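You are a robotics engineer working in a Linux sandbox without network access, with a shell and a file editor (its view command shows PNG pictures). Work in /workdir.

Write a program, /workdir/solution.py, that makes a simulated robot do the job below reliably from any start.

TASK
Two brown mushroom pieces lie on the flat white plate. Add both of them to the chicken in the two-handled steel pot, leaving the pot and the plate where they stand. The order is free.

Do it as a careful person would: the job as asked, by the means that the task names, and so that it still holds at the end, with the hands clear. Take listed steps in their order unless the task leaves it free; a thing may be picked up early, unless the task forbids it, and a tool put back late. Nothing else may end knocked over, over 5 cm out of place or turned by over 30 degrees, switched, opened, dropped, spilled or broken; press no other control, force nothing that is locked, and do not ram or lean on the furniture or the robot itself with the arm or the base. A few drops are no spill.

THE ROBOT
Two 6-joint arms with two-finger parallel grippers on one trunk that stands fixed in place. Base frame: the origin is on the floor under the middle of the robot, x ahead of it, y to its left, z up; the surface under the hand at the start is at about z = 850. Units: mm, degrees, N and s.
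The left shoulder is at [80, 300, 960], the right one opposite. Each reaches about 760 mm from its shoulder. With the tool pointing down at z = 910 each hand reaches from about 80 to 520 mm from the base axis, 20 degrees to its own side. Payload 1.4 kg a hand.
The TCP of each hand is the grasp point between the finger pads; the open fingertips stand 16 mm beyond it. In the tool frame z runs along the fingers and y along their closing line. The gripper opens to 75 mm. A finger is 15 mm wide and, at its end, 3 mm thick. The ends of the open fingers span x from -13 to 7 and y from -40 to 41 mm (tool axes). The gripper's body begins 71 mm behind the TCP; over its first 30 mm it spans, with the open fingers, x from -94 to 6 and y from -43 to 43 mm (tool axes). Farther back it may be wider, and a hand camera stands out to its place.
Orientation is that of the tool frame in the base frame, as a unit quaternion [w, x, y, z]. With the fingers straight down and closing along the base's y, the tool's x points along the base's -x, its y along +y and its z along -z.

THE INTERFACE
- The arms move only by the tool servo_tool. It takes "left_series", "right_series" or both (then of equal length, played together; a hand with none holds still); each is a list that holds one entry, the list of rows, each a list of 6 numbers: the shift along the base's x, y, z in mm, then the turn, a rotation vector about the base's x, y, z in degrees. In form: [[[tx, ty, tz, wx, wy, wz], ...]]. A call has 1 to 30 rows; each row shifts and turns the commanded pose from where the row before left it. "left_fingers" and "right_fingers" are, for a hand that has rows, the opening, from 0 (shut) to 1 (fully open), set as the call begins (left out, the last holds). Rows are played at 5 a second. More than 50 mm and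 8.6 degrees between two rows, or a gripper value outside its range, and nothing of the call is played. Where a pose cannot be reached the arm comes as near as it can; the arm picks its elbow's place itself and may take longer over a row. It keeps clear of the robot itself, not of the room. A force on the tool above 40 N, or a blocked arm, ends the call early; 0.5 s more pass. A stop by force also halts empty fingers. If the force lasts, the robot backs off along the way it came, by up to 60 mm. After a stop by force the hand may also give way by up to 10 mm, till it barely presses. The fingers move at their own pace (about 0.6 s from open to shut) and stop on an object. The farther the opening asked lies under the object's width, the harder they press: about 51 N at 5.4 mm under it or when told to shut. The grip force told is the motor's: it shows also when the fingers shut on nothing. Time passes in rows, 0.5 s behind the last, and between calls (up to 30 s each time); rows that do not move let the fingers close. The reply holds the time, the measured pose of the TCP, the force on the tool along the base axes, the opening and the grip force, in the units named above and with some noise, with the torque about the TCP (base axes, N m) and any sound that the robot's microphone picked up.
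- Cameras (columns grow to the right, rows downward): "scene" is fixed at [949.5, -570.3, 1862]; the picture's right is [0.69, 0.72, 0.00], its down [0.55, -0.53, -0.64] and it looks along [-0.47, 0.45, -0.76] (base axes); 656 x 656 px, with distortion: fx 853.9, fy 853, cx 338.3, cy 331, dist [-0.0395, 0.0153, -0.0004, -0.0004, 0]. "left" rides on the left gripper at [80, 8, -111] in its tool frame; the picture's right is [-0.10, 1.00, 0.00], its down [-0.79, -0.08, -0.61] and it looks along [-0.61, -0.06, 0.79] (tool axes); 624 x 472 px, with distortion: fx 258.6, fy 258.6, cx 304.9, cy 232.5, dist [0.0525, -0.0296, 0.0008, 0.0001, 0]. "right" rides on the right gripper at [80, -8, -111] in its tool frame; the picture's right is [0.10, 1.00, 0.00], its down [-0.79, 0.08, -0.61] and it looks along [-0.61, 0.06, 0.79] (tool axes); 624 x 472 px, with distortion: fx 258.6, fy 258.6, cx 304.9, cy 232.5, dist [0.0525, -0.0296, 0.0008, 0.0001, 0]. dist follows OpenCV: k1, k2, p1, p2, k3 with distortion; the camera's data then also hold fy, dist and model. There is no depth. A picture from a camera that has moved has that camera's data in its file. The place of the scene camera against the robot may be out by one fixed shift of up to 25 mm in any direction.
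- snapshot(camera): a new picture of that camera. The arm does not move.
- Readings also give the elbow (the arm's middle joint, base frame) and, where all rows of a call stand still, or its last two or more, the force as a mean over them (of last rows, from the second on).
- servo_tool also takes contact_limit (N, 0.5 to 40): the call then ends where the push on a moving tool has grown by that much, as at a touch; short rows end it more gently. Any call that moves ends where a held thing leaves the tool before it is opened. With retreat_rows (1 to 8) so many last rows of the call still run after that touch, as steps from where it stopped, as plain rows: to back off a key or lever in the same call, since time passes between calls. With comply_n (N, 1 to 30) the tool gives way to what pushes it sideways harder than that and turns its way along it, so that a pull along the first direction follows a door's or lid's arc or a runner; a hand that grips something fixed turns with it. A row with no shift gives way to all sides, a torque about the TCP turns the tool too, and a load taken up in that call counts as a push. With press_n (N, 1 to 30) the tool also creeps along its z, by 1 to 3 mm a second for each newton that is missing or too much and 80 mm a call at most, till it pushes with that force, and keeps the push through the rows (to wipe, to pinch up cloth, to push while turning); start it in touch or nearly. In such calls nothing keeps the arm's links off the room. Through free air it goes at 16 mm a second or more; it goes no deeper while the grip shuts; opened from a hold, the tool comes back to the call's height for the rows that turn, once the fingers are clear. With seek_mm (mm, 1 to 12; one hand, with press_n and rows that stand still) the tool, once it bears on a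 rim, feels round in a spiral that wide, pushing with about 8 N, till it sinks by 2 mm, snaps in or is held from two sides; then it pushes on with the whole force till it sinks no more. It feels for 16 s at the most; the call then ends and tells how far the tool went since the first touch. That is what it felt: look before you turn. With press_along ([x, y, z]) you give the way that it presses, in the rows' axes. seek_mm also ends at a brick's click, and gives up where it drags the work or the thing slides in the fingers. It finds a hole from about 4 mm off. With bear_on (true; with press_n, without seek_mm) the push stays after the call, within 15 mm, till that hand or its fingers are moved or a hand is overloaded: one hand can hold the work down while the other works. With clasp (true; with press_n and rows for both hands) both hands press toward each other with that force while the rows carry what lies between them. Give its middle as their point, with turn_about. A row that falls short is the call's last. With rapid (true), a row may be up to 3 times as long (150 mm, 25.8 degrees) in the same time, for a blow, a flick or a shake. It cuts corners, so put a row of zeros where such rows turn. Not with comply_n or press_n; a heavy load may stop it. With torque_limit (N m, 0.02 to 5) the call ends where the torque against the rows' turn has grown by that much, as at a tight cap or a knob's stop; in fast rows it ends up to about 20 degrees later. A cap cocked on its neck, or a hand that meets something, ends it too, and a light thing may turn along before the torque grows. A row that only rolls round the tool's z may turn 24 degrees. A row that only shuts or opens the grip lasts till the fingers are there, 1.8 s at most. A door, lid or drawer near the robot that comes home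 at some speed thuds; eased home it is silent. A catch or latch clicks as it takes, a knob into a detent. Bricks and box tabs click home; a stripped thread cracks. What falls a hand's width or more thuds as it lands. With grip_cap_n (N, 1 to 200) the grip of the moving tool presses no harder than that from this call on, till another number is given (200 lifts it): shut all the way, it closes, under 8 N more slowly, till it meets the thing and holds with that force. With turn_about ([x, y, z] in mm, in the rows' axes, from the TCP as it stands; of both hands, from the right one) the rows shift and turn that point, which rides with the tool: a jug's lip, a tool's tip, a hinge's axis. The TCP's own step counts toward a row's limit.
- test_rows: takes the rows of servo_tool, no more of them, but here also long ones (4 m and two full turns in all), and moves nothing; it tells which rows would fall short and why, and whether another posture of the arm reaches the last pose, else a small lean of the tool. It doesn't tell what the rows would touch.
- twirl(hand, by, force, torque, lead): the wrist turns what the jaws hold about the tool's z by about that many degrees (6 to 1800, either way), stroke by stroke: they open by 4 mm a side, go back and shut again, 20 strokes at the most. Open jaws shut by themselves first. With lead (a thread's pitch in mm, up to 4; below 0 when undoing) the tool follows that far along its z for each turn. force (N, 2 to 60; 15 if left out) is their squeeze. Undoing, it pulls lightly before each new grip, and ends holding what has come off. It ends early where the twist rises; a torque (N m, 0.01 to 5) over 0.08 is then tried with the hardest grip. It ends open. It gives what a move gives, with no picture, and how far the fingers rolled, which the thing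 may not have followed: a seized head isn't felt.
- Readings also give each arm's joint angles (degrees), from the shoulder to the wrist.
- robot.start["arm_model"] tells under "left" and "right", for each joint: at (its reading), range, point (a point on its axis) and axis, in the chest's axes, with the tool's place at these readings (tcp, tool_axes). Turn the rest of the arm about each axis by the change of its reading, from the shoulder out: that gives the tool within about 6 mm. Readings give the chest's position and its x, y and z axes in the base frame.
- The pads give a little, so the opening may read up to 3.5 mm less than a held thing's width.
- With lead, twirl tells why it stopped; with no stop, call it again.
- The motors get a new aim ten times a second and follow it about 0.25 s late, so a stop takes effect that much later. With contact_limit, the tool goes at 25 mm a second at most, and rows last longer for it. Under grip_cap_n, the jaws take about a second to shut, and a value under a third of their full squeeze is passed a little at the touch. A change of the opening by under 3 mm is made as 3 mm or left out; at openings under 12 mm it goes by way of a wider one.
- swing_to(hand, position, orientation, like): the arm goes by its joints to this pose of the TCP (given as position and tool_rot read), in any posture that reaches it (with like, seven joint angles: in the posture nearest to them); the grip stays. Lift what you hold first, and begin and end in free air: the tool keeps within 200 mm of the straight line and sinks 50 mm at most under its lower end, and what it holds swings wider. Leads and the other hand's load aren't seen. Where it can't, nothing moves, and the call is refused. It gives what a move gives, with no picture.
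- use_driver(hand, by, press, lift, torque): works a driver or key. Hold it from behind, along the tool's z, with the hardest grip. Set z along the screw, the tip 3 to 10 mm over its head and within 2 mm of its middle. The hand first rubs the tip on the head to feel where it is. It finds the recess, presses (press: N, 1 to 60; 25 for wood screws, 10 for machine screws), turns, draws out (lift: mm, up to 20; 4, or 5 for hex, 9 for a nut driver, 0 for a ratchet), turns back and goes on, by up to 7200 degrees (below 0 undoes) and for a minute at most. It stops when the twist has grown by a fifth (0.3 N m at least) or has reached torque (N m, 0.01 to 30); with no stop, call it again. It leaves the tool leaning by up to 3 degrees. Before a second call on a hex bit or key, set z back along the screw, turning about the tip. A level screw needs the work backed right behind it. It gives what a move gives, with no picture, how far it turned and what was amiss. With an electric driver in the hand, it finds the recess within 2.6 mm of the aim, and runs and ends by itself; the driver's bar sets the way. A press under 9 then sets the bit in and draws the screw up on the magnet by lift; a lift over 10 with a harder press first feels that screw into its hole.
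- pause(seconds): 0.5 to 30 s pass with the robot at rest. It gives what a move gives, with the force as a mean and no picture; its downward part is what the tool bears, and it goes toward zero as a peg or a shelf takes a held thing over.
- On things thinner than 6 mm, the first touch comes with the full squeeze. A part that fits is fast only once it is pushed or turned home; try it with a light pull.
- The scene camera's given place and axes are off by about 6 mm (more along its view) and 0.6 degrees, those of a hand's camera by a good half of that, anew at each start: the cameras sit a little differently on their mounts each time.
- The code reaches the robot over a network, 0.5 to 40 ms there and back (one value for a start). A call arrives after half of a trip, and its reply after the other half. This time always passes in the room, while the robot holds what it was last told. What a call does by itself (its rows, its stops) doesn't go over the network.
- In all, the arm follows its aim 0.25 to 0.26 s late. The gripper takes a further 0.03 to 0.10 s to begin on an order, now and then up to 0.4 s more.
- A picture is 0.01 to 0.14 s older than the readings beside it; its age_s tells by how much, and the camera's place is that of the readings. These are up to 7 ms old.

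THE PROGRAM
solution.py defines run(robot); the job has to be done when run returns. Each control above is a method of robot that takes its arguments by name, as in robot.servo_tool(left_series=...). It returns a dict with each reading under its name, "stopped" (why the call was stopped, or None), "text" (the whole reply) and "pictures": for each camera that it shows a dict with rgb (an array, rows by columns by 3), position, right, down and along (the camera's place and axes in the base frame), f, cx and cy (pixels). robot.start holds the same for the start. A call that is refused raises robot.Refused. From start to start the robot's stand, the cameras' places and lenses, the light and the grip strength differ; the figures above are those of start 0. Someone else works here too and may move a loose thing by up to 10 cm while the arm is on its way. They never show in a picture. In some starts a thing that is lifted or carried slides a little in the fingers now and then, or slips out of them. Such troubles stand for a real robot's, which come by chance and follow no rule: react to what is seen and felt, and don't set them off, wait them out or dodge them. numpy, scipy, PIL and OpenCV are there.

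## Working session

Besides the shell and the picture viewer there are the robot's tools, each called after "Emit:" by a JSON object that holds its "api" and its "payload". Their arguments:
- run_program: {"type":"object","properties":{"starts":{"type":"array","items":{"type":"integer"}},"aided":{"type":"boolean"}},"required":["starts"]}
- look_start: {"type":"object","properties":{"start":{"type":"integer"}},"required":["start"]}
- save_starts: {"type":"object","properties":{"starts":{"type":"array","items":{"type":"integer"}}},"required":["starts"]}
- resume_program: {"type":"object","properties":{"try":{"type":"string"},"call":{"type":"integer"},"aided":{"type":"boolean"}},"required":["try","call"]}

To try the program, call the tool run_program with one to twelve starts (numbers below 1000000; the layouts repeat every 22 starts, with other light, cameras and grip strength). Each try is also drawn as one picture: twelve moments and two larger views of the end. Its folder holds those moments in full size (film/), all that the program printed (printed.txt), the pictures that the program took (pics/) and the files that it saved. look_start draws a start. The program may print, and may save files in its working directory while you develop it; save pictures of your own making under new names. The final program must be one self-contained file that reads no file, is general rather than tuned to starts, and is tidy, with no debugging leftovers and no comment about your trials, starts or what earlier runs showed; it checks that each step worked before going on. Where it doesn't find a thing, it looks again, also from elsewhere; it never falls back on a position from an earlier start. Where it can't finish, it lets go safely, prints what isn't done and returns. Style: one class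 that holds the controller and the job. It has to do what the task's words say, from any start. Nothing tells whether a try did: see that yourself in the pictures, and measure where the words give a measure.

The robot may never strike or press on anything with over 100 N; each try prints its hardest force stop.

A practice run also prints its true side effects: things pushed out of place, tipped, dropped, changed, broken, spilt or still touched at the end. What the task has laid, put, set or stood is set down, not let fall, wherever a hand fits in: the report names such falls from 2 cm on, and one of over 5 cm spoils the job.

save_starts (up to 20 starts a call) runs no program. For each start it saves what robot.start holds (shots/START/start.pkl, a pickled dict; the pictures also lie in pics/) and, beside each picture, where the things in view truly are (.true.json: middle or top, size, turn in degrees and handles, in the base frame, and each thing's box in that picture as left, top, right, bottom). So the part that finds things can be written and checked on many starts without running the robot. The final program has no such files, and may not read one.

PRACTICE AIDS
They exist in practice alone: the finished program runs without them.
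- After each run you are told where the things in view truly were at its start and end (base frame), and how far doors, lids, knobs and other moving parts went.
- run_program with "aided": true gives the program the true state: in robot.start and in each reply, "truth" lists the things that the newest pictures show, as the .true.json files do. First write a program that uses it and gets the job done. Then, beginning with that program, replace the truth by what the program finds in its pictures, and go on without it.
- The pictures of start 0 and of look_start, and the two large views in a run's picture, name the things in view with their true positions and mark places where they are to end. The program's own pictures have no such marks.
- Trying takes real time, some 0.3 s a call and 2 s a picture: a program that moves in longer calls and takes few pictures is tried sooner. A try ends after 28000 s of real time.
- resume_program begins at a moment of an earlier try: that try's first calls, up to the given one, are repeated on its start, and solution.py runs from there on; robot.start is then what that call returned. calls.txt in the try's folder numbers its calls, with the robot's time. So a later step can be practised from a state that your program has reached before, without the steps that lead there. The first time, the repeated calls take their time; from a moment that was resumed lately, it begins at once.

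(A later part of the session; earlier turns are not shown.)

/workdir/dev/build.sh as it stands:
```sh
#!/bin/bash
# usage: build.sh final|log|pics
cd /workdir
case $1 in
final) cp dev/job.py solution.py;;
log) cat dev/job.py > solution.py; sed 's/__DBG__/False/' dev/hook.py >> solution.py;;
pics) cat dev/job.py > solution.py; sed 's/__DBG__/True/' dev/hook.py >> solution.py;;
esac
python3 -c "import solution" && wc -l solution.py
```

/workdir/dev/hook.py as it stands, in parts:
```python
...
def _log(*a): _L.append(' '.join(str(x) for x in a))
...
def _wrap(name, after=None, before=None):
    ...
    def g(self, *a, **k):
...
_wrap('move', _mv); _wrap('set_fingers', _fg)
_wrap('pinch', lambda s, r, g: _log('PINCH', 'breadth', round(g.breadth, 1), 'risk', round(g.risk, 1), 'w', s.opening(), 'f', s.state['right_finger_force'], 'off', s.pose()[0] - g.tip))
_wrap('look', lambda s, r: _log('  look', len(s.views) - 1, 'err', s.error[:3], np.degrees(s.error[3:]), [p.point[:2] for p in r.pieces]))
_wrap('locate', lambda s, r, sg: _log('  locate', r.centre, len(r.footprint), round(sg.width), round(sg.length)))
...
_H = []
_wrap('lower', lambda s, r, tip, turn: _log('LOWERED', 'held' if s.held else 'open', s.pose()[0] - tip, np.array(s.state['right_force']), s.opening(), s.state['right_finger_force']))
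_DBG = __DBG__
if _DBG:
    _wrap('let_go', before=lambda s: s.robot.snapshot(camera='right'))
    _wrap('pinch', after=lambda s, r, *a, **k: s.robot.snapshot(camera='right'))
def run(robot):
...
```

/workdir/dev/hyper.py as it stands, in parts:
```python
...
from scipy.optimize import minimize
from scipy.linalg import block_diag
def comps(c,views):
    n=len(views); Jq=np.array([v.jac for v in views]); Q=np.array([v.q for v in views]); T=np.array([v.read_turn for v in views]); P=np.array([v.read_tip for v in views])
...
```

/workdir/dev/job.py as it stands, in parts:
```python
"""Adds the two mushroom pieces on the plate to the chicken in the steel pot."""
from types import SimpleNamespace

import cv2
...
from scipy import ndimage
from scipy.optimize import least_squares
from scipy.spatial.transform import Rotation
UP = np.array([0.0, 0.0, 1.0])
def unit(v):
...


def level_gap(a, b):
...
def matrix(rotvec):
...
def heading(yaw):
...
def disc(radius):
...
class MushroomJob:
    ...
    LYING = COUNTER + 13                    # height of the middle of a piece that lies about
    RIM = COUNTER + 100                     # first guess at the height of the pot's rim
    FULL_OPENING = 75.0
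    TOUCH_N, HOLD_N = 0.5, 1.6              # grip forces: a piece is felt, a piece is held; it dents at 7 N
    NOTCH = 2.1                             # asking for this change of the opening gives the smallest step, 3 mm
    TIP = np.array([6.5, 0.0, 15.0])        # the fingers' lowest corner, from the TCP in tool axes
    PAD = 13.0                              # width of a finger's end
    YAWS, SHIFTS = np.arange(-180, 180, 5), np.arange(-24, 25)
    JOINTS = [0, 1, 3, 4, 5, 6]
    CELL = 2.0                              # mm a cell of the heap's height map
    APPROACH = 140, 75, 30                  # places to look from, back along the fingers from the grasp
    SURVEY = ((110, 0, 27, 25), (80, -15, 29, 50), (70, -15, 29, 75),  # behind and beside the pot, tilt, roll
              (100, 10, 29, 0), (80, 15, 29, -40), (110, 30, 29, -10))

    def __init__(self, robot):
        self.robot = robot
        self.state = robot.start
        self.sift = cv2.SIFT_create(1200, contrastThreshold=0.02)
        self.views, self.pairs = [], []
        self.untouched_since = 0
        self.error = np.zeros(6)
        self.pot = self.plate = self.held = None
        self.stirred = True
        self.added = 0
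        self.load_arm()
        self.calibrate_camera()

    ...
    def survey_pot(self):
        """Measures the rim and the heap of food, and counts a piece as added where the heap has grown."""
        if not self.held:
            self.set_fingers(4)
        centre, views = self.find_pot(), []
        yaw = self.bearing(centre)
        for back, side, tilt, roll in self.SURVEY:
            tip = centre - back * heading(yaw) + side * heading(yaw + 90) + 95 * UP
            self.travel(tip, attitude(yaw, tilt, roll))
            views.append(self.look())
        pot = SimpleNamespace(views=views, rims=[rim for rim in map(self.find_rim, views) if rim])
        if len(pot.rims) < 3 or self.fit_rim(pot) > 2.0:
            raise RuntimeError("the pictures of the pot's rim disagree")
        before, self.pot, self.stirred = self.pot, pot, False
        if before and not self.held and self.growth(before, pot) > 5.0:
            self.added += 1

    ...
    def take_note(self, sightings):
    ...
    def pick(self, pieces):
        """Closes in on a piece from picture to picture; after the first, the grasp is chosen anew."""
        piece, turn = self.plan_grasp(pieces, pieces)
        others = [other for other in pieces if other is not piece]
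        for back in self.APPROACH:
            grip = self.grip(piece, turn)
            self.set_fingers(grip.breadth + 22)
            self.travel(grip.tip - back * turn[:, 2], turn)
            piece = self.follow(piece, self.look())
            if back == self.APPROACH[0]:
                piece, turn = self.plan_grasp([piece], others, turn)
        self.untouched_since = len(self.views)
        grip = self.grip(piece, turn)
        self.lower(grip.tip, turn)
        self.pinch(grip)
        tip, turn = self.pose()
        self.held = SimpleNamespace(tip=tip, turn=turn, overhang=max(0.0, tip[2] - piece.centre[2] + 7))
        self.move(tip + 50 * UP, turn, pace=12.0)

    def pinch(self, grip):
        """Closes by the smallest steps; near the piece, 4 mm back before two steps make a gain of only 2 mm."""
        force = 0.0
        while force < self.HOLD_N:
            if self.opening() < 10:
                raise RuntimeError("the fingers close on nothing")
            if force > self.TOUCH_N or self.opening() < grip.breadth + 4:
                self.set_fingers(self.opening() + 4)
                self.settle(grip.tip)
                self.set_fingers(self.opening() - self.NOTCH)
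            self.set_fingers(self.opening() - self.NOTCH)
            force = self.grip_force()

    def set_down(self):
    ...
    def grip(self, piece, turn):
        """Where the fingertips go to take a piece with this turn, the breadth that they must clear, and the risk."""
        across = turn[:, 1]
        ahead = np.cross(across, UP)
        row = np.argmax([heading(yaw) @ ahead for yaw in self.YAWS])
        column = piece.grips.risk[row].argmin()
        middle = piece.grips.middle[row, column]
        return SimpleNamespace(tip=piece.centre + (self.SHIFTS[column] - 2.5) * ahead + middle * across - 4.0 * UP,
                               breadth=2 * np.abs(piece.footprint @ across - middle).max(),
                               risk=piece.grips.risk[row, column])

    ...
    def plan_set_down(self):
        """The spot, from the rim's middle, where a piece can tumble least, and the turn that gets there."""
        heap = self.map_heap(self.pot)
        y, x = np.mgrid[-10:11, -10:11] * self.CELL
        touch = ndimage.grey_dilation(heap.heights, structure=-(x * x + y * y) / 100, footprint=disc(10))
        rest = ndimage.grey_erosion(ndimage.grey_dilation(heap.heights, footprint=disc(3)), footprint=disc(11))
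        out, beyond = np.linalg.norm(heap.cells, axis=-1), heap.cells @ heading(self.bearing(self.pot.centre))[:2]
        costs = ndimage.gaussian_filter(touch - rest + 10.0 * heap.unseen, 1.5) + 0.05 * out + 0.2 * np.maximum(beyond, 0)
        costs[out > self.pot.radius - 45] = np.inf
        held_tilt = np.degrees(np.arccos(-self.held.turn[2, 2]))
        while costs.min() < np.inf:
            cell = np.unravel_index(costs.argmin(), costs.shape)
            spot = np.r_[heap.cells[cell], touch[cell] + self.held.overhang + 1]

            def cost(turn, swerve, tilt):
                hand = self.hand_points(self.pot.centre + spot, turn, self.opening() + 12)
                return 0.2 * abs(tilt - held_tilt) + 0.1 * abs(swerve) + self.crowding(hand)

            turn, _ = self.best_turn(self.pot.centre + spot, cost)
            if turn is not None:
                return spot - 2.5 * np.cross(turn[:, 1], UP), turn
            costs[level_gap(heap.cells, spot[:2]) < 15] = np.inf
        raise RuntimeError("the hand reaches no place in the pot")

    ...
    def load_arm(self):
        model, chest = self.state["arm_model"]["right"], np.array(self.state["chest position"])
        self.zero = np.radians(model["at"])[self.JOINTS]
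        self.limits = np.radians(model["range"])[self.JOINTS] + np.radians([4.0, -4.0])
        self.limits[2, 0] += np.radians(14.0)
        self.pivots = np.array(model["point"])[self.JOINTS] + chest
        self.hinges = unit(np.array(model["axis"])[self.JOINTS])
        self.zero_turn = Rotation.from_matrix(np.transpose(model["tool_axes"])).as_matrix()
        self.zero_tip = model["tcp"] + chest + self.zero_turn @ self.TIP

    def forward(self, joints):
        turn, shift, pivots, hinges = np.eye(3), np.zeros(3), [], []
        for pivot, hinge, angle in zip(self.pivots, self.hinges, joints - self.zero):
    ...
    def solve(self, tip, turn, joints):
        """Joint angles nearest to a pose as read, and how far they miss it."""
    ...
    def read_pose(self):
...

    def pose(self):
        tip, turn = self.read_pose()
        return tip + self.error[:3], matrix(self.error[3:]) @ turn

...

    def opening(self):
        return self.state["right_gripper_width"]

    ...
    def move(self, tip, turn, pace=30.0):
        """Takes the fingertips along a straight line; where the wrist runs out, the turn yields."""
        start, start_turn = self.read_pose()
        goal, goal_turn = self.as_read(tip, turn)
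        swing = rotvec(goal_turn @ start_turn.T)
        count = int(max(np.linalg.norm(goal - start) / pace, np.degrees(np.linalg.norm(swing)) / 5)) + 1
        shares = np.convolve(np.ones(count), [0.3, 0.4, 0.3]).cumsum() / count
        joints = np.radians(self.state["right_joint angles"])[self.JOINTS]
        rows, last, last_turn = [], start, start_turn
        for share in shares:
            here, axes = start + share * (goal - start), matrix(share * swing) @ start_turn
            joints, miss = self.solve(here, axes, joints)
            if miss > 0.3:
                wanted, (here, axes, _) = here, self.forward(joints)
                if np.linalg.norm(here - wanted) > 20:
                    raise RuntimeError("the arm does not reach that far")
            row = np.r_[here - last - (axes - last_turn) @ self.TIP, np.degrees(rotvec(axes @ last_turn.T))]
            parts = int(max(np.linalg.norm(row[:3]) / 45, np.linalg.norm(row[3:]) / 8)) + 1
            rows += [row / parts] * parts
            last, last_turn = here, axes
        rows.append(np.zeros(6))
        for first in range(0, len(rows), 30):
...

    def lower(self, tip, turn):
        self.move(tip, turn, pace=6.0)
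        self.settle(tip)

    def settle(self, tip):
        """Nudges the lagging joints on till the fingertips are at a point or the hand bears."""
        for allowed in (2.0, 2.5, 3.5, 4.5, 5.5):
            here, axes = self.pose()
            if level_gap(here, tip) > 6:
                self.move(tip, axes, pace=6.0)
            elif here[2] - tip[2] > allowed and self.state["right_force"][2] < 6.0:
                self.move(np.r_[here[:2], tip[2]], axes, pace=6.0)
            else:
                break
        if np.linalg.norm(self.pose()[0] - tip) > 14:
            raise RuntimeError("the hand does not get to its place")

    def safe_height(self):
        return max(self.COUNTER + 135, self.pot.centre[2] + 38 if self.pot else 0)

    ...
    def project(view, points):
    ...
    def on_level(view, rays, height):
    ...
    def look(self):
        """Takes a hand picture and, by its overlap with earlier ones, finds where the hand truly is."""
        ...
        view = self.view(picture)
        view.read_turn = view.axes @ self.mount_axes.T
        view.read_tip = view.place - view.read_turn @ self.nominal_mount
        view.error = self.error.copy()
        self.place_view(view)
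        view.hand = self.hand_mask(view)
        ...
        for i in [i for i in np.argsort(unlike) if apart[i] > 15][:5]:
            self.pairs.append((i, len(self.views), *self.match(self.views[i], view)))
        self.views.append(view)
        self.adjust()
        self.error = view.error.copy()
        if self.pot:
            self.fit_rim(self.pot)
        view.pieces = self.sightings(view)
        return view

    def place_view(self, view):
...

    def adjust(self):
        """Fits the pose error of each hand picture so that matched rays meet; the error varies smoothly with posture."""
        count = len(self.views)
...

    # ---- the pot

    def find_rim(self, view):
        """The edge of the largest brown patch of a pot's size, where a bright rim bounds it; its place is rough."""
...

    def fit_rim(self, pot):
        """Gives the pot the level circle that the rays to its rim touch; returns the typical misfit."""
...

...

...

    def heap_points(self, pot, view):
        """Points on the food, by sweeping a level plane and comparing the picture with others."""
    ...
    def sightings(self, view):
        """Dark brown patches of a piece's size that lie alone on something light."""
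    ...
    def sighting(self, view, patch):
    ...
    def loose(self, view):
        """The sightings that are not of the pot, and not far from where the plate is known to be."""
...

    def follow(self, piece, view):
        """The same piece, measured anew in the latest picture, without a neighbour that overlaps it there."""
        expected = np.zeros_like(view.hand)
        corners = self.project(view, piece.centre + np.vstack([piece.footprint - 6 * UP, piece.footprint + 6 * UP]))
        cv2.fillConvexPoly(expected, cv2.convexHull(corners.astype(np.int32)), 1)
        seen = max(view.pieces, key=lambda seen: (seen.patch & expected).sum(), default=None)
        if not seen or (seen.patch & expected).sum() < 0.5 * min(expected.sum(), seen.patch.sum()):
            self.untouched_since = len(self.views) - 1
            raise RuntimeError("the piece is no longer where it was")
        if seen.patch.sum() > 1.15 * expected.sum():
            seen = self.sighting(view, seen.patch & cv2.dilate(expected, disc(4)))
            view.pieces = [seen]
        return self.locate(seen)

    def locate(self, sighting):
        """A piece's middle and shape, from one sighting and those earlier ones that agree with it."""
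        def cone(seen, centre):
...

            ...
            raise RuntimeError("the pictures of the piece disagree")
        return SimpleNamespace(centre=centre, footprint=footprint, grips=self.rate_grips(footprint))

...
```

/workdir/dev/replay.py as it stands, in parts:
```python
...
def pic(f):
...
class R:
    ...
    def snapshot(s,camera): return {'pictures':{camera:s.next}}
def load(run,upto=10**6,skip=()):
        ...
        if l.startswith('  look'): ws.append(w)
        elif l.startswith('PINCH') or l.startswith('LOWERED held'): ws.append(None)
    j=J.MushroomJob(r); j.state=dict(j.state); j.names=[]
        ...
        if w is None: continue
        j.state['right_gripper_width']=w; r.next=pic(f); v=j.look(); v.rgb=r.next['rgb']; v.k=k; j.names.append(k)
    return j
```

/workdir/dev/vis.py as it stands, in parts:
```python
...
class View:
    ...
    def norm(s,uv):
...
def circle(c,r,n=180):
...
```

```bash
cd /workdir; cp dev/job.py dev/job_v2.py; cat > /tmp/edit.py <<'E'
p='/workdir/dev/job.py'; s=open(p).read()
def rep(a,b):
    global s
    assert s.count(a)==1,(s.count(a),a); s=s.replace(a,b)
def between(a,b,new):
    global s
    i=s.index(a); j=s.index(b,i); s=s[:i]+new+s[j:]

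rep('''    JOINTS = [0, 1, 3, 4, 5, 6]
''','''    JOINTS = [0, 1, 3, 4, 5, 6]
    JOINT_PLAY = 1, 3, 3, 3, 1.2, 4.5       # degrees by which a joint may differ from its reading
''')
rep('''        self.views, self.pairs = [], []
        self.untouched_since = 0
        self.error = np.zeros(6)
''','''        self.views, self.pairs, self.surveys = [], [], []
        self.untouched_since = 0
        self.joint_errors, self.other_error = np.zeros(6), np.zeros(6)
''')
rep('''        pot = SimpleNamespace(views=views, rims=[rim for rim in map(self.find_rim, views) if rim])
        if len(pot.rims) < 3 or self.fit_rim(pot) > 2.0:
            raise RuntimeError("the pictures of the pot's rim disagree")
''','''        pot = self.fit_pot(views)
''')
between('''        self.untouched_since = len(self.views)
        grip = self.grip(piece, turn)''','''    def pinch(self''','''        self.untouched_since = len(self.views)
        underside = self.straddle(piece, turn)
        self.pinch(self.grip(piece, turn).breadth)
        tip, turn = self.pose()
        self.held = SimpleNamespace(tip=tip, turn=turn, overhang=max(0.0, tip[2] - underside))
        self.move(tip + 50 * UP, turn, pace=12.0)

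    def straddle(self, piece, turn):
        """Lowers the open fingers round a piece and gives the height of its underside.

        Where they meet the plate early, the piece lies higher, and so nearer along the line of sight.
        """
        for _ in range(3):
            early = self.lower(self.grip(piece, turn).tip, turn)
            if early < 4.5:
                return self.pose()[0][2] if early else piece.centre[2] - 5
            piece.centre = self.on_level(piece.seen.view, piece.seen.ray, piece.centre[2] + early)
            self.move(self.grip(piece, turn).tip - self.APPROACH[-1] * turn[:, 2], turn, pace=12.0)
        raise RuntimeError("the fingers do not get down beside the piece")

''')
rep('def pinch(self, grip):','def pinch(self, breadth):')
rep('self.opening() < grip.breadth + 4:','self.opening() < breadth + 4:')
rep('''                self.settle(grip.tip)
''','')
rep('''(self.SHIFTS[column] - 2.5) * ahead + middle * across - 4.0 * UP''','''(self.SHIFTS[column] - 5.0) * ahead + middle * across - 2.5 * UP''')
rep('touch[cell] + self.held.overhang + 1]','touch[cell] + self.held.overhang + 3]')
rep('''        self.zero_tip = model["tcp"] + chest + self.zero_turn @ self.TIP
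''','''        self.zero_tip = model["tcp"] + chest + self.zero_turn @ self.TIP
        by_joint = self.forward(self.zero)[2][:3]
        self.joint_spread = np.linalg.inv(np.diag(np.radians(self.JOINT_PLAY) ** -2) + by_joint.T @ by_joint / 4.0 ** 2)
''')
between('''    def pose(self):''','''    def opening(self)''','''    def joints(self):
        return np.radians(self.state["right_joint angles"])[self.JOINTS]

    def error(self):
        """The shift and the turn by which the hand, in its present posture, lies off its readings."""
        return self.forward(self.joints())[2] @ self.joint_errors + self.other_error

    def pose(self):
        (tip, turn), error = self.read_pose(), self.error()
        return tip + error[:3], matrix(error[3:]) @ turn

    def as_read(self, tip, turn):
        error = self.error()
        return tip - error[:3], matrix(-error[3:]) @ turn

''')
rep('''        joints = np.radians(self.state["right_joint angles"])[self.JOINTS]
        rows, last, last_turn = [], start, start_turn
''','''        rows, joints, last, last_turn = [], self.joints(), start, start_turn
''')
between('''    def lower(self, tip, turn):''','''    def safe_height''','''    def lower(self, tip, turn):
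        """Goes down by stages, as the joints lag. If the hand bears, takes the push back and tells how early it was."""
        lag = np.zeros(3)
        for share in (0.7, 1, 1, 1, 1):
            start = self.pose()[0]
            goal = start + share * (tip - start)
            self.move(goal, turn, pace=5.0)
            here, turn = self.pose()
            if np.linalg.norm(here - goal) > 20:
                raise RuntimeError("the hand does not get to its place")
            if here[2] - tip[2] < 2.0:
                break
            if start[2] - here[2] < 0.3 * (start[2] - goal[2]):
                self.move(here + lag + here - goal, turn, pace=5.0)
                return here[2] - tip[2]
            lag = here - goal
        return 0.0

''')
rep('''        view.error = self.error.copy()
''','''        view.error, view.by_joint = self.error(), self.forward(self.joints())[2]
''')
rep('''        self.error = view.error.copy()
        if self.pot:
            self.fit_rim(self.pot)
''','')
between('''    def adjust(self):''','''    # ---- the pot''','''    def error_prior(self):
        """How the pictures' pose errors hang together: by the joints, by like postures, and a little not at all."""
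        count = len(self.views)
        by_joint = np.vstack([view.by_joint for view in self.views])
        posture = np.array([np.r_[view.read_tip / 200, view.read_turn.ravel() / 1.5] for view in self.views])
        near = np.exp(-0.5 * ((posture[:, None] - posture) ** 2).sum(2))
        spread = by_joint @ self.joint_spread @ by_joint.T
        spread += np.kron(near, np.diag(np.repeat([2.0, 0.005], 3) ** 2))
        spread += np.kron(np.eye(count), np.diag(np.repeat([0.9, 0.0025], 3) ** 2))
        return np.linalg.inv(spread), by_joint

    def feature_terms(self, tolerance):
        """For each pair of pictures: the unknowns it bears on, by how much its rays miss, the slopes and the weights."""
        for i, j, ray_a, ray_b in self.pairs:
            a, b = self.views[i], self.views[j]
            ray_a, ray_b, length = ray_a @ a.axes.T, ray_b @ b.axes.T, np.linalg.norm(b.place - a.place)
            base = (b.place - a.place) / length
            side_a, side_b, plane = np.cross(base, ray_a), np.cross(base, ray_b), np.cross(ray_a, ray_b)
            scale = np.sqrt((side_a ** 2 + side_b ** 2).sum(1) + 1e-3)
            gap = plane @ base
            by_shift = (plane - gap[:, None] * base) / length
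            slopes = np.c_[-by_shift, np.cross(side_b, ray_a) - np.cross(a.place - a.tip, by_shift),
                           by_shift, np.cross(ray_b, side_a) + np.cross(b.place - b.tip, by_shift)]
            weights = (1 + (gap / scale / tolerance) ** 2) ** -2 / (scale * max(tolerance, 0.003)) ** 2
            yield np.r_[6 * i:6 * i + 6, 6 * j:6 * j + 6], gap, slopes, weights

    def rim_terms(self, tolerance):
        """The same for each picture of the pot's rim, which is a level circle."""
        for number, pot in enumerate(self.surveys):
            for rim in pot.rims:
                points, gap = self.rim_gaps(pot, rim)
                outward, rays = unit(points - pot.centre), points - rim.view.place
                by_shift = outward - np.outer((outward * rays).sum(1) / rays[:, 2], UP)
                slopes = np.c_[by_shift, np.cross(points - rim.view.tip, by_shift), -by_shift, -np.ones(len(gap))]
                weights = 1 / (1 + (gap / (1 + 200 * tolerance)) ** 2) / 4.5 ** 2
                i, k = 6 * rim.view.number, 6 * len(self.views) + 4 * number
                yield np.r_[i:i + 6, k:k + 4], gap, slopes, weights

    def adjust(self):
        """Fits the pose error of each hand picture, and the rim of each survey, to all that the pictures share."""
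        prior, by_joint = self.error_prior()
        errors, extra = np.concatenate([view.error for view in self.views]), 4 * len(self.surveys)
        for tolerance in np.r_[np.geomspace(0.02, 0.002, 7), 0.002, 0.002]:
            normal, pull = block_diag(prior, 1e-3 * np.eye(extra)), np.r_[prior @ errors, np.zeros(extra)]
            for index, gap, slopes, weights in chain(self.feature_terms(tolerance), self.rim_terms(tolerance)):
                normal[np.ix_(index, index)] += slopes.T * weights @ slopes
                pull[index] += slopes.T * weights @ gap
            steps, rim_steps = np.split(np.linalg.solve(normal, -pull), [len(errors)])
            errors = errors + steps
            for view, error in zip(self.views, errors.reshape(-1, 6)):
                view.error = error
                self.place_view(view)
            for pot, step in zip(self.surveys, rim_steps.reshape(-1, 4)):
                pot.centre, pot.radius = pot.centre + step[:3], pot.radius + step[3]
        self.joint_errors = self.joint_spread @ by_joint.T @ prior @ errors
        self.other_error = errors[-6:] - by_joint[-6:] @ self.joint_errors

''')
between('''    def fit_rim(self, pot):''','''    def heap_points''','''    def rim_gaps(self, pot, rim):
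        """Where the rays to a picture's rim meet the level of the pot's, and how far outside it they do."""
        points = self.on_level(rim.view, rim.rays, pot.centre[2])
        return points, level_gap(points, pot.centre) - pot.radius

    def fit_pot(self, views):
        """The pot as these pictures show it; from now on its rim helps to place them."""
        rims = [rim for rim in map(self.find_rim, views) if rim]
        if len(rims) < 3:
            raise RuntimeError("the pot's rim does not show well")
        pot = SimpleNamespace(views=views, rims=rims, centre=np.median([rim.centre for rim in rims], 0),
                              radius=np.median([rim.radius for rim in rims]))
        self.surveys.append(pot)
        self.adjust()
        if max(np.median(np.abs(self.rim_gaps(pot, rim)[1])) for rim in rims) > 3.0:
            self.surveys.pop()
            raise RuntimeError("the pictures of the pot's rim disagree")
        return pot

    def pot_in_place(self, view):
        rim = self.find_rim(view)
        return rim is not None and np.median(np.abs(self.rim_gaps(self.pot, rim)[1])) < 5.0

''')
rep('''        view.read_turn = view.axes @ self.mount_axes.T
''','''        view.number, view.read_turn = len(self.views), view.axes @ self.mount_axes.T
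''')
rep('self.pairs.append((i, len(self.views), ','self.pairs.append((i, view.number, ')
between('''    def follow(self, piece, view):''','''    def locate''','''    def follow(self, piece, view):
        """The same piece, measured anew in the latest picture, without a neighbour that overlaps it there."""
        bulk = np.vstack([piece.footprint - 6 * UP, piece.footprint + 6 * UP])
        for slack in (0, 3, -3, 6, -6, 10, -10, 14, -14):
            corners = self.project(view, bulk + self.on_level(piece.seen.view, piece.seen.ray, piece.centre[2] + slack))
            expected = cv2.fillConvexPoly(np.zeros_like(view.hand), cv2.convexHull(corners.astype(np.int32)), 1)
            for seen in view.pieces:
                if (seen.patch & expected).sum() > 0.6 * min(expected.sum(), seen.patch.sum()):
                    if seen.patch.sum() > 1.15 * expected.sum():
                        seen = self.sighting(view, seen.patch & cv2.dilate(expected, disc(4)))
                        view.pieces = [seen]
                    return self.locate(seen)
        self.untouched_since = view.number
        raise RuntimeError("the piece is no longer where it was")

''')
rep('return SimpleNamespace(centre=centre, footprint=footprint, grips','return SimpleNamespace(centre=centre, seen=sighting, footprint=footprint, grips')
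rep('''from types import SimpleNamespace
''','''from itertools import chain
from types import SimpleNamespace
''')
rep('''from scipy.optimize''','''from scipy.linalg import block_diag
from scipy.optimize''')
open(p,'w').write(s)

p='/workdir/dev/replay.py'; s=open(p).read()
rep('''        j.state['right_gripper_width']=w; r.next=pic(f); v=j.look(); v.rgb=r.next['rgb']; v.k=k; j.names.append(k)
''','''        j.state['right_gripper_width']=w; r.next=pic(f)
        v=j.view(r.next); t=v.axes@j.mount_axes.T; q=np.zeros(7); q[j.JOINTS]=np.degrees(j.solve(v.place-t@j.nominal_mount,t,j.zero)[0]); j.state['right_joint angles']=q
        v=j.look(); v.rgb=r.next['rgb']; v.k=k; j.names.append(k)
        if each: each(j,v)
''')
rep('skip=()','each=None')
open(p,'w').write(s)
p='/workdir/dev/hook.py'; s=open(p).read()
rep("""_wrap('pinch', lambda s, r, g: _log('PINCH', 'breadth', round(g.breadth, 1), 'risk', round(g.risk, 1), 'w', s.opening(), 'f', s.state['right_finger_force'], 'off', s.pose()[0] - g.tip))""",
"""def _st(s, r, piece, turn): s._g = s.grip(piece, turn); s._p = piece
_wrap('straddle', _st)
_wrap('pinch', lambda s, r, b: _log('PINCH', 'breadth', round(b, 1), 'risk', round(s._g.risk, 1), 'w', s.opening(), 'f', s.state['right_finger_force'], 'off', s.pose()[0] - s._g.tip))""")
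rep("'err', s.error[:3], np.degrees(s.error[3:]),","'err', s.error()[:3], np.degrees(s.error()[3:]), np.degrees(s.joint_errors),")
rep("np.array(s.state['right_force']), s.opening(), s.state['right_finger_force']))\n_DBG","np.array(s.state['right_force']), s.opening(), s.state['right_finger_force'], 'early', round(r, 1)))\n_DBG")
s=s.replace("""    _wrap('pinch', after=lambda s, r, *a, **k: s.robot.snapshot(camera='right'))""","""    def _pre(s, *a):
        v = s.view(s.robot.snapshot(camera='right')['pictures']['right'])
        v.read_turn = v.axes @ s.mount_axes.T; v.read_tip = v.place - v.read_turn @ s.nominal_mount; v.error = s.error(); s.place_view(v)
        ah = np.cross(v.turn[:, 1], UP); ss = s.sightings(v)
        if ss:
            q = min(ss, key=lambda q: level_gap(q.point, v.tip)); ray = v.axes @ q.ray
            rel = lambda p: np.array([(p - v.tip) @ ah, (p - v.tip) @ v.turn[:, 1], p[2] - v.tip[2]])
            _log('PRE est', rel(s._p.centre), 'seen at est height', rel(s.on_level(v, q.ray, s._p.centre[2])), 'at tip+6', rel(s.on_level(v, q.ray, v.tip[2] + 6)), round(q.width), round(q.length))
        else: _log('PRE none')
    _wrap('pinch', before=_pre, after=lambda s, r, *a, **k: s.robot.snapshot(camera='right'))""")
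open(p,'w').write(s)
p='/workdir/dev/replay.py'; s=open(p).read()
rep("l.startswith('PINCH') or","l.startswith('PINCH') or l.startswith('PRE') or")
open(p,'w').write(s)
E
python3 /tmp/edit.py && cat > /tmp/h.py <<'E'
import sys,time; sys.path.insert(0,'/workdir/dev')
import replay as P, numpy as np, job as J, pickle
np.set_printoptions(precision=1,suppress=True,linewidth=200)
F=[]
for d in sys.argv[1:]:
    c=pickle.load(open(f'/workdir/dev/cache/{d}.pkl','rb')); t=time.time(); st={'p':None}
    def each(j,v):
        if v.number==6:
            j.pot=j.fit_pot(j.views[1:7]); print(d,'pot',j.pot.centre-c.pot,round(j.pot.radius,1),[round(float(np.median(np.abs(j.rim_gaps(j.pot,r)[1]))),1) for r in j.pot.rims],np.degrees(j.joint_errors))
        if v.number>6 and v.number<c.pinches[0] and j.loose(v):
            ps=j.take_note(j.loose(v)); 
            print('  ',v.number,[p.centre-min(c.ms,key=lambda m:np.linalg.norm(m-p.centre)) for p in ps],end=' ')
            if st['p']:
                try: q=j.follow(st['p'],v); print('followed',q.centre-st['p'].centre,end='')
                except RuntimeError as e: print(e,end='')
            print(); st['p']=ps[-1]; F.extend(p.footprint for p in ps)
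    j=P.load('/workdir/runs/'+d,upto=c.views[min(c.pinches[0]-1,16)].k,each=each); print('   t',round(time.time()-t))
pickle.dump(F,open('/tmp/foot.pkl','wb'))
E
timeout 570 python3 /tmp/h.py 020_start12 020_start9 020_start8 020_start15 020_start17 020_start19 018_start5
```

```text
020_start12 pot [-1.8  1.5 -0.4] 96.5 [0.3, 0.3, 0.3, 0.2, 0.2, 0.3] [-0.1  2.2 -2.5  3.5  1.   4.7]
   7 [array([ 0. ,  8.2, -5. ]), array([-1.3, 11.6, -6.4])] 
   8 [array([-0.2,  6.8, -3.5]), array([-1.3, 10.1, -4.7])] followed [ 0.1 -1.5  1.7]
   9 [array([-2.4,  5.1, -1.4]), array([-3.7,  8.5, -2.8])] followed [-2.4 -1.7  1.9]
   10 [array([-2. ,  6.8, -2.8]), array([-3.5, 10. , -3.9])] followed [ 0.2  1.5 -1.1]
   11 [array([-2.4,  6.1, -2.1]), array([-3.7,  9.4, -3.3])] followed [-0.2 -0.6  0.7]
   12 [array([-3.1,  5.8, -1.5]), array([-4.5,  8.8, -2.6])] followed [-0.8 -0.6  0.7]
   13 [array([-4.4,  4.9, -0.3]), array([-5.7,  8.2, -1.4])] followed [-1.3 -0.6  1.1]
   t 4
020_start9 pot [-2.9  1.7 -0.9] 95.6 [0.3, 0.3, 0.3, 0.3, 0.2, 0.3] [-0.4  1.5 -1.3  2.5 -1.  -0.2]
   7 [array([-0.3,  6.9, -4.1]), array([-1.4,  9.9, -5.3])] 
   8 [array([-3.2,  4.1, -1.1]), array([-4.4,  6.8, -2.6])] followed [-3.  -3.1  2.7]
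   9 [array([-3.2,  5.7, -2.1]), array([-4.6,  8.3, -3.5])] followed [-0.2  1.5 -0.9]
   10 [array([-3.1,  5.5, -2.3]), array([-4.4,  8.3, -4. ])] followed [ 0.2  0.  -0.4]
   11 [array([-5.2,  5.1, -1. ]), array([-6.5,  8.1, -2.5])] followed [-2.2 -0.2  1.4]
   12 [array([-5.3,  5.3, -1.1]), array([-6.7,  8.1, -2.6])] followed [-0.2  0.  -0.1]
   13 [array([-5.1,  5.4, -1.4]), array([-6.7,  8.3, -2.9])] followed [ 0.1  0.2 -0.4]
   14 [array([-5.8,  5.5, -1.2]), array([-7.3,  8.6, -2.9])] followed [-0.6  0.3  0.1]
   15 [array([-6.2,  5.5, -1.1]), array([-7.8,  8.8, -2.6])] followed [-0.5  0.3  0.2]
   t 4
020_start8 pot [10.5 -6.9  2.2] 96.7 [0.5, 0.4, 0.3, 0.6, 0.5, 0.6] [-0.2 -2.9  2.6 -4.1  0.2  2.9]
   7 [array([14.1, -5. ,  4.5]), array([14.6, -1. ,  1.3])] 
   8 [array([12.8, -5.8,  5.7]), array([13. , -2.1,  2.8])] followed [-1.6 -1.1  1.6]
   9 [array([11.4, -5.6,  5.8]), array([11.3, -1.7,  3. ])] followed [-1.7  0.4  0.2]
   10 [array([11.8, -4.5,  5. ]), array([11.1, -1.1,  2.9])] followed [-0.2  0.6 -0.1]
   11 [array([12.5, -3.4,  2.7]), array([11.3, -0.6,  1.3])] followed [ 0.2  0.5 -1.6]
   12 [array([11. , -4.1,  4.5]), array([ 9.6, -2.1,  3.6])] followed [-1.6 -1.5  2.3]
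   t 3
020_start15 pot [-3.5  2.7 -2.8] 95.9 [0.3, 0.3, 0.3, 0.4, 0.3, 0.4] [ 1.5  0.8 -0.8  1.3  2.1 -6.9]
   7 [array([-5.2,  5.6, -5.8]), array([-7.2, 10.5, -7.9])] 
   8 [array([-8. ,  3.4, -3.1]), array([-10.1,   7.6,  -5.1])] followed [-2.9 -2.9  2.8]
   9 [array([-10.8,   1.9,   0. ]), array([-13.2,   5.7,  -1.7])] followed [-3.1 -1.8  3.4]
   10 [array([-11. ,   2.6,  -0.4]), array([-13.6,   5.9,  -1.8])] followed [-0.4  0.2 -0.1]
   11 [array([-10.7,   3. ,  -1.1]), array([-13.4,   6.6,  -2.5])] followed [ 0.1  0.7 -0.7]
   12 [array([-11.5,   2.4,   0.1]), array([-14.2,   5.9,  -1.3])] followed [-0.8 -0.7  1.2]
   13 [array([-12. ,   2. ,   0.4]), array([-14.5,   5.7,  -1.2])] followed [-0.3 -0.2  0.1]
   t 4
020_start17 pot [ 6.1 -4.6 -2.2] 96.3 [0.4, 0.3, 0.3, 0.5, 0.4, 0.4] [-0.6  0.2 -0.2 -0.2  0.5  7.5]
   7 [array([10. ,  1.5, -3.3]), array([10.1,  5.4, -6. ])] 
   8 [array([10.5,  1.8, -3.8]), array([10.7,  5.9, -6.2])] followed [ 0.6  0.5 -0.2]
   9 [array([10.5,  2.4, -4.2]), array([10.4,  6.4, -6.5])] followed [-0.2  0.5 -0.4]
   10 [array([10.3,  2.3, -4.1]), array([10.2,  5.9, -5.9])] followed [-0.2 -0.4  0.7]
   11 [array([ 9.2,  1.7, -3. ]), array([ 8.9,  4.8, -4.2])] followed [-1.3 -1.2  1.7]
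   12 [array([ 9.5,  2.2, -3.6]), array([ 9.2,  5. , -4.4])] followed [ 0.2  0.3 -0.2]
   t 3
020_start19 pot [-1.   2.6 -2. ] 96.1 [0.3, 0.3, 0.3, 0.3, 0.4, 0.4] [ 0.6  1.5 -1.9  1.9  0.7 -3.6]
   7 [array([-2.4,  5.8, -3.8]), array([-4.6,  7.8, -4.5])] 
   8 [array([-2. ,  6.2, -4.2]), array([-3.9,  8.4, -4.8])] followed [ 0.7  0.6 -0.3]
   9 [array([-2.2,  5.9, -3.8]), array([-4.3,  8. , -4.6])] followed [-0.4 -0.3  0.2]
   10 [array([-2.3,  5.9, -4.1]), array([-4.5,  8.2, -4.8])] followed [-0.2  0.2 -0.2]
   11 [array([-5. ,  4.7, -1.8]), array([-7.1,  6.9, -2.4])] followed [-2.7 -1.4  2.4]
   12 [array([-5.6,  4.6, -1.4]), array([-7.8,  6.8, -2. ])] followed [-0.7 -0.1  0.4]
   t 3
018_start5 pot [ 2.1 -1.1 -2.1] 96.9 [0.3, 0.3, 0.3, 0.4, 0.4, 0.4] [ 0.8 -1.   1.2 -1.8  0.6 -5.7]
   7 [array([ 2.1,  0.2, -0.2]), array([ 0.2,  1.7, -1.4])] 
   8 [array([ 0.9, -0.5, -0.1]), array([-1.6,  0.5, -1. ])] followed [-1.8 -1.2  0.5]
   9 [array([-0.6, -0.8,  0.7]), array([-3.3,  0.1, -0.2])] followed [-1.7 -0.4  0.8]
   10 [array([-0.9, -0.6,  0.6]), array([-3.7,  0.1, -0.1])] followed [-0.4  0.   0.1]
   t 3
```

```bash
cd /workdir; cat > /tmp/i.py <<'E'
import sys; sys.path.insert(0,'/workdir/dev')
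import numpy as np, job as J, pickle, cv2
from scipy import ndimage
from job import heading
np.set_printoptions(precision=1,suppress=True,linewidth=200)
F=pickle.load(open('/tmp/foot.pkl','rb')); B=[f for f in F if len(f)>450][::3]; A=[f for f in F if len(f)<=450][::8]
M=J.MushroomJob
def rate(fp,pad,sig):
    ahead, across = (fp @ np.array([heading(yaw + extra) for yaw in M.YAWS]).T for extra in (0, 90))
    between = np.abs(ahead[..., None] - M.SHIFTS) < pad / 2
    left, right = (np.where(between, side * across[..., None], -99).max(0) for side in (1, -1))
    edges = "wrap", "nearest"
    width = ndimage.gaussian_filter(np.maximum(left + right, 0), 0.8, mode=edges)
    turn, slide = np.mgrid[-5:6, -6:7]
    least = ndimage.grey_erosion(width, structure=-0.2 * np.hypot(1.8 * turn, 2 * slide), mode="wrap")
    return ndimage.gaussian_filter(width - least + np.maximum(10 - width, 0), (1.2, sig), mode=edges)+0.04*np.abs(M.SHIFTS)
ys=[-20,-10,0,10,20,30,40,50,60,70,80,90,100]
print(ys)
for pad,sig in ((13,2.5),(13,4),(16,2.5),(16,4)):
    print(pad,sig)
    for nm,L in (('B',B),('A',A)):
        R=np.array([rate(f,pad,sig)[[list(M.YAWS).index(y) for y in ys]] for f in L])
        print('  ',nm,R.min(2).mean(0),'\n     shift',np.median(M.SHIFTS[R.argmin(2)],0),'best',[ys[k] for k in R.min(2).argmin(1)])
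im=np.zeros((81*2,81*7),np.uint8)
for k,f in enumerate(B[:14]): im[(40-f[:,1]).astype(int)+81*(k//7),(40+f[:,0]).astype(int)+81*(k%7)]=255
cv2.imwrite('/tmp/m.png',cv2.resize(im,None,fx=2,fy=2,interpolation=0))
E
python3 /tmp/i.py
```

```text
[-20, -10, 0, 10, 20, 30, 40, 50, 60, 70, 80, 90, 100]
13 2.5
   B [5.1 2.9 1.5 1.7 2.9 4.4 5.6 4.5 3.4 2.  1.3 1.1 1.2] 
     shift [  3.   2.   1.   2.   3.   5.   5. -11.  -8.  -5.  -3.   0.   3.] best [100, 90, 90, 90, 100, 80, 0, 90, 100, 100, 90, 0, 10]
   A [8.2 6.7 6.2 7.3 8.  7.8 6.2 4.4 2.7 1.2 0.5 0.5 1. ] 
     shift [ 0.  0.  0.  0.  1.  1. -2. -4. -5. -4.  0. -1. -4.] best [90, 100, 90, 80, 80, 90, 80]
13 4
   B [7.1 4.8 3.2 3.5 4.7 6.1 6.9 5.3 4.  2.9 2.1 1.7 2. ] 
     shift [  3.   2.   2.   2.   3.   4. -14. -12.  -9.  -5.  -3.   0.   3.] best [100, 90, 90, 90, 90, 90, 90, 90, 90, 90, 90, 90, 90]
   A [10.2  9.2  8.7  9.1  9.5  8.8  6.8  4.8  3.1  1.6  0.8  0.7  1.3] 
     shift [ 0.  0.  0.  2.  3.  0.  0.  0. -2.  0.  0.  0.  0.] best [90, 100, 90, 80, 80, 90, 80]
16 2.5
   B [3.6 1.9 0.8 0.8 1.5 2.7 3.9 4.3 3.5 2.3 1.6 1.3 1.3] 
     shift [  3.   1.   1.   1.   3.   4.   6. -12.  -9.  -6.  -3.   0.   4.] best [100, 10, 10, 0, 0, 10, 0, 10, 100, 0, 10, 10, 10]
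   A [6.4 4.9 4.5 5.7 6.7 6.9 6.3 4.6 3.  1.5 0.7 0.7 1.1] 
     shift [ 0.  0.  0.  0.  1.  2. -3. -6. -6. -6.  0. -1. -6.] best [90, 0, 90, 80, 80, 100, 80]
16 4
   B [5.1 3.3 1.9 2.  2.9 4.2 5.4 5.3 4.2 3.1 2.3 1.7 2. ] 
     shift [  3.   2.   1.   2.   3.   4.   5. -13. -10.  -6.  -3.   1.   4.] best [100, 90, 90, 90, 0, 0, 0, 10, 90, 90, 90, 10, 10]
   A [8.2 6.9 6.5 7.4 8.1 7.9 6.9 5.1 3.5 1.9 0.9 0.8 1.5] 
     shift [ 0.  0.  0.  0.  1.  1.  0. -2. -5. -3.  0.  0. -4.] best [90, 100, 90, 80, 80, 100, 80]
```

View /tmp/m.png

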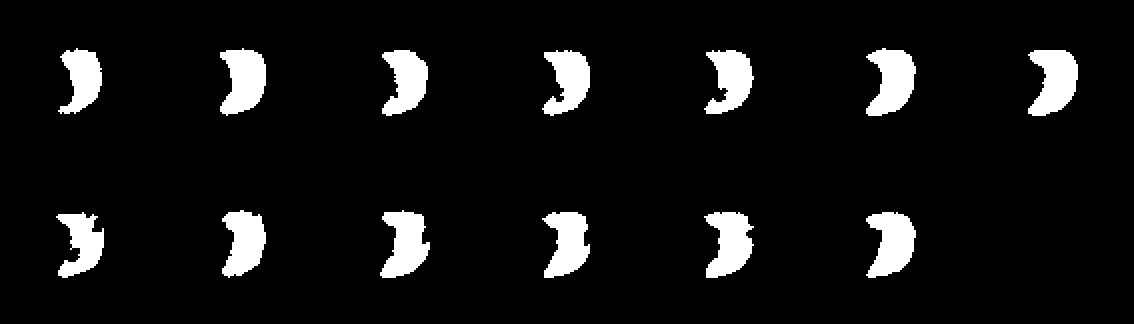

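```bash
cd /workdir; sed -i 's/^    PAD = 13.0  .*/    PAD = 17.0                              # level width of a leaning finger'"'"'s end/' dev/job.py; grep -n "PAD =" dev/job.py; dev/build.sh pics
```

```text
57:    PAD = 17.0                              # level width of a leaning finger's end
918 solution.py
```

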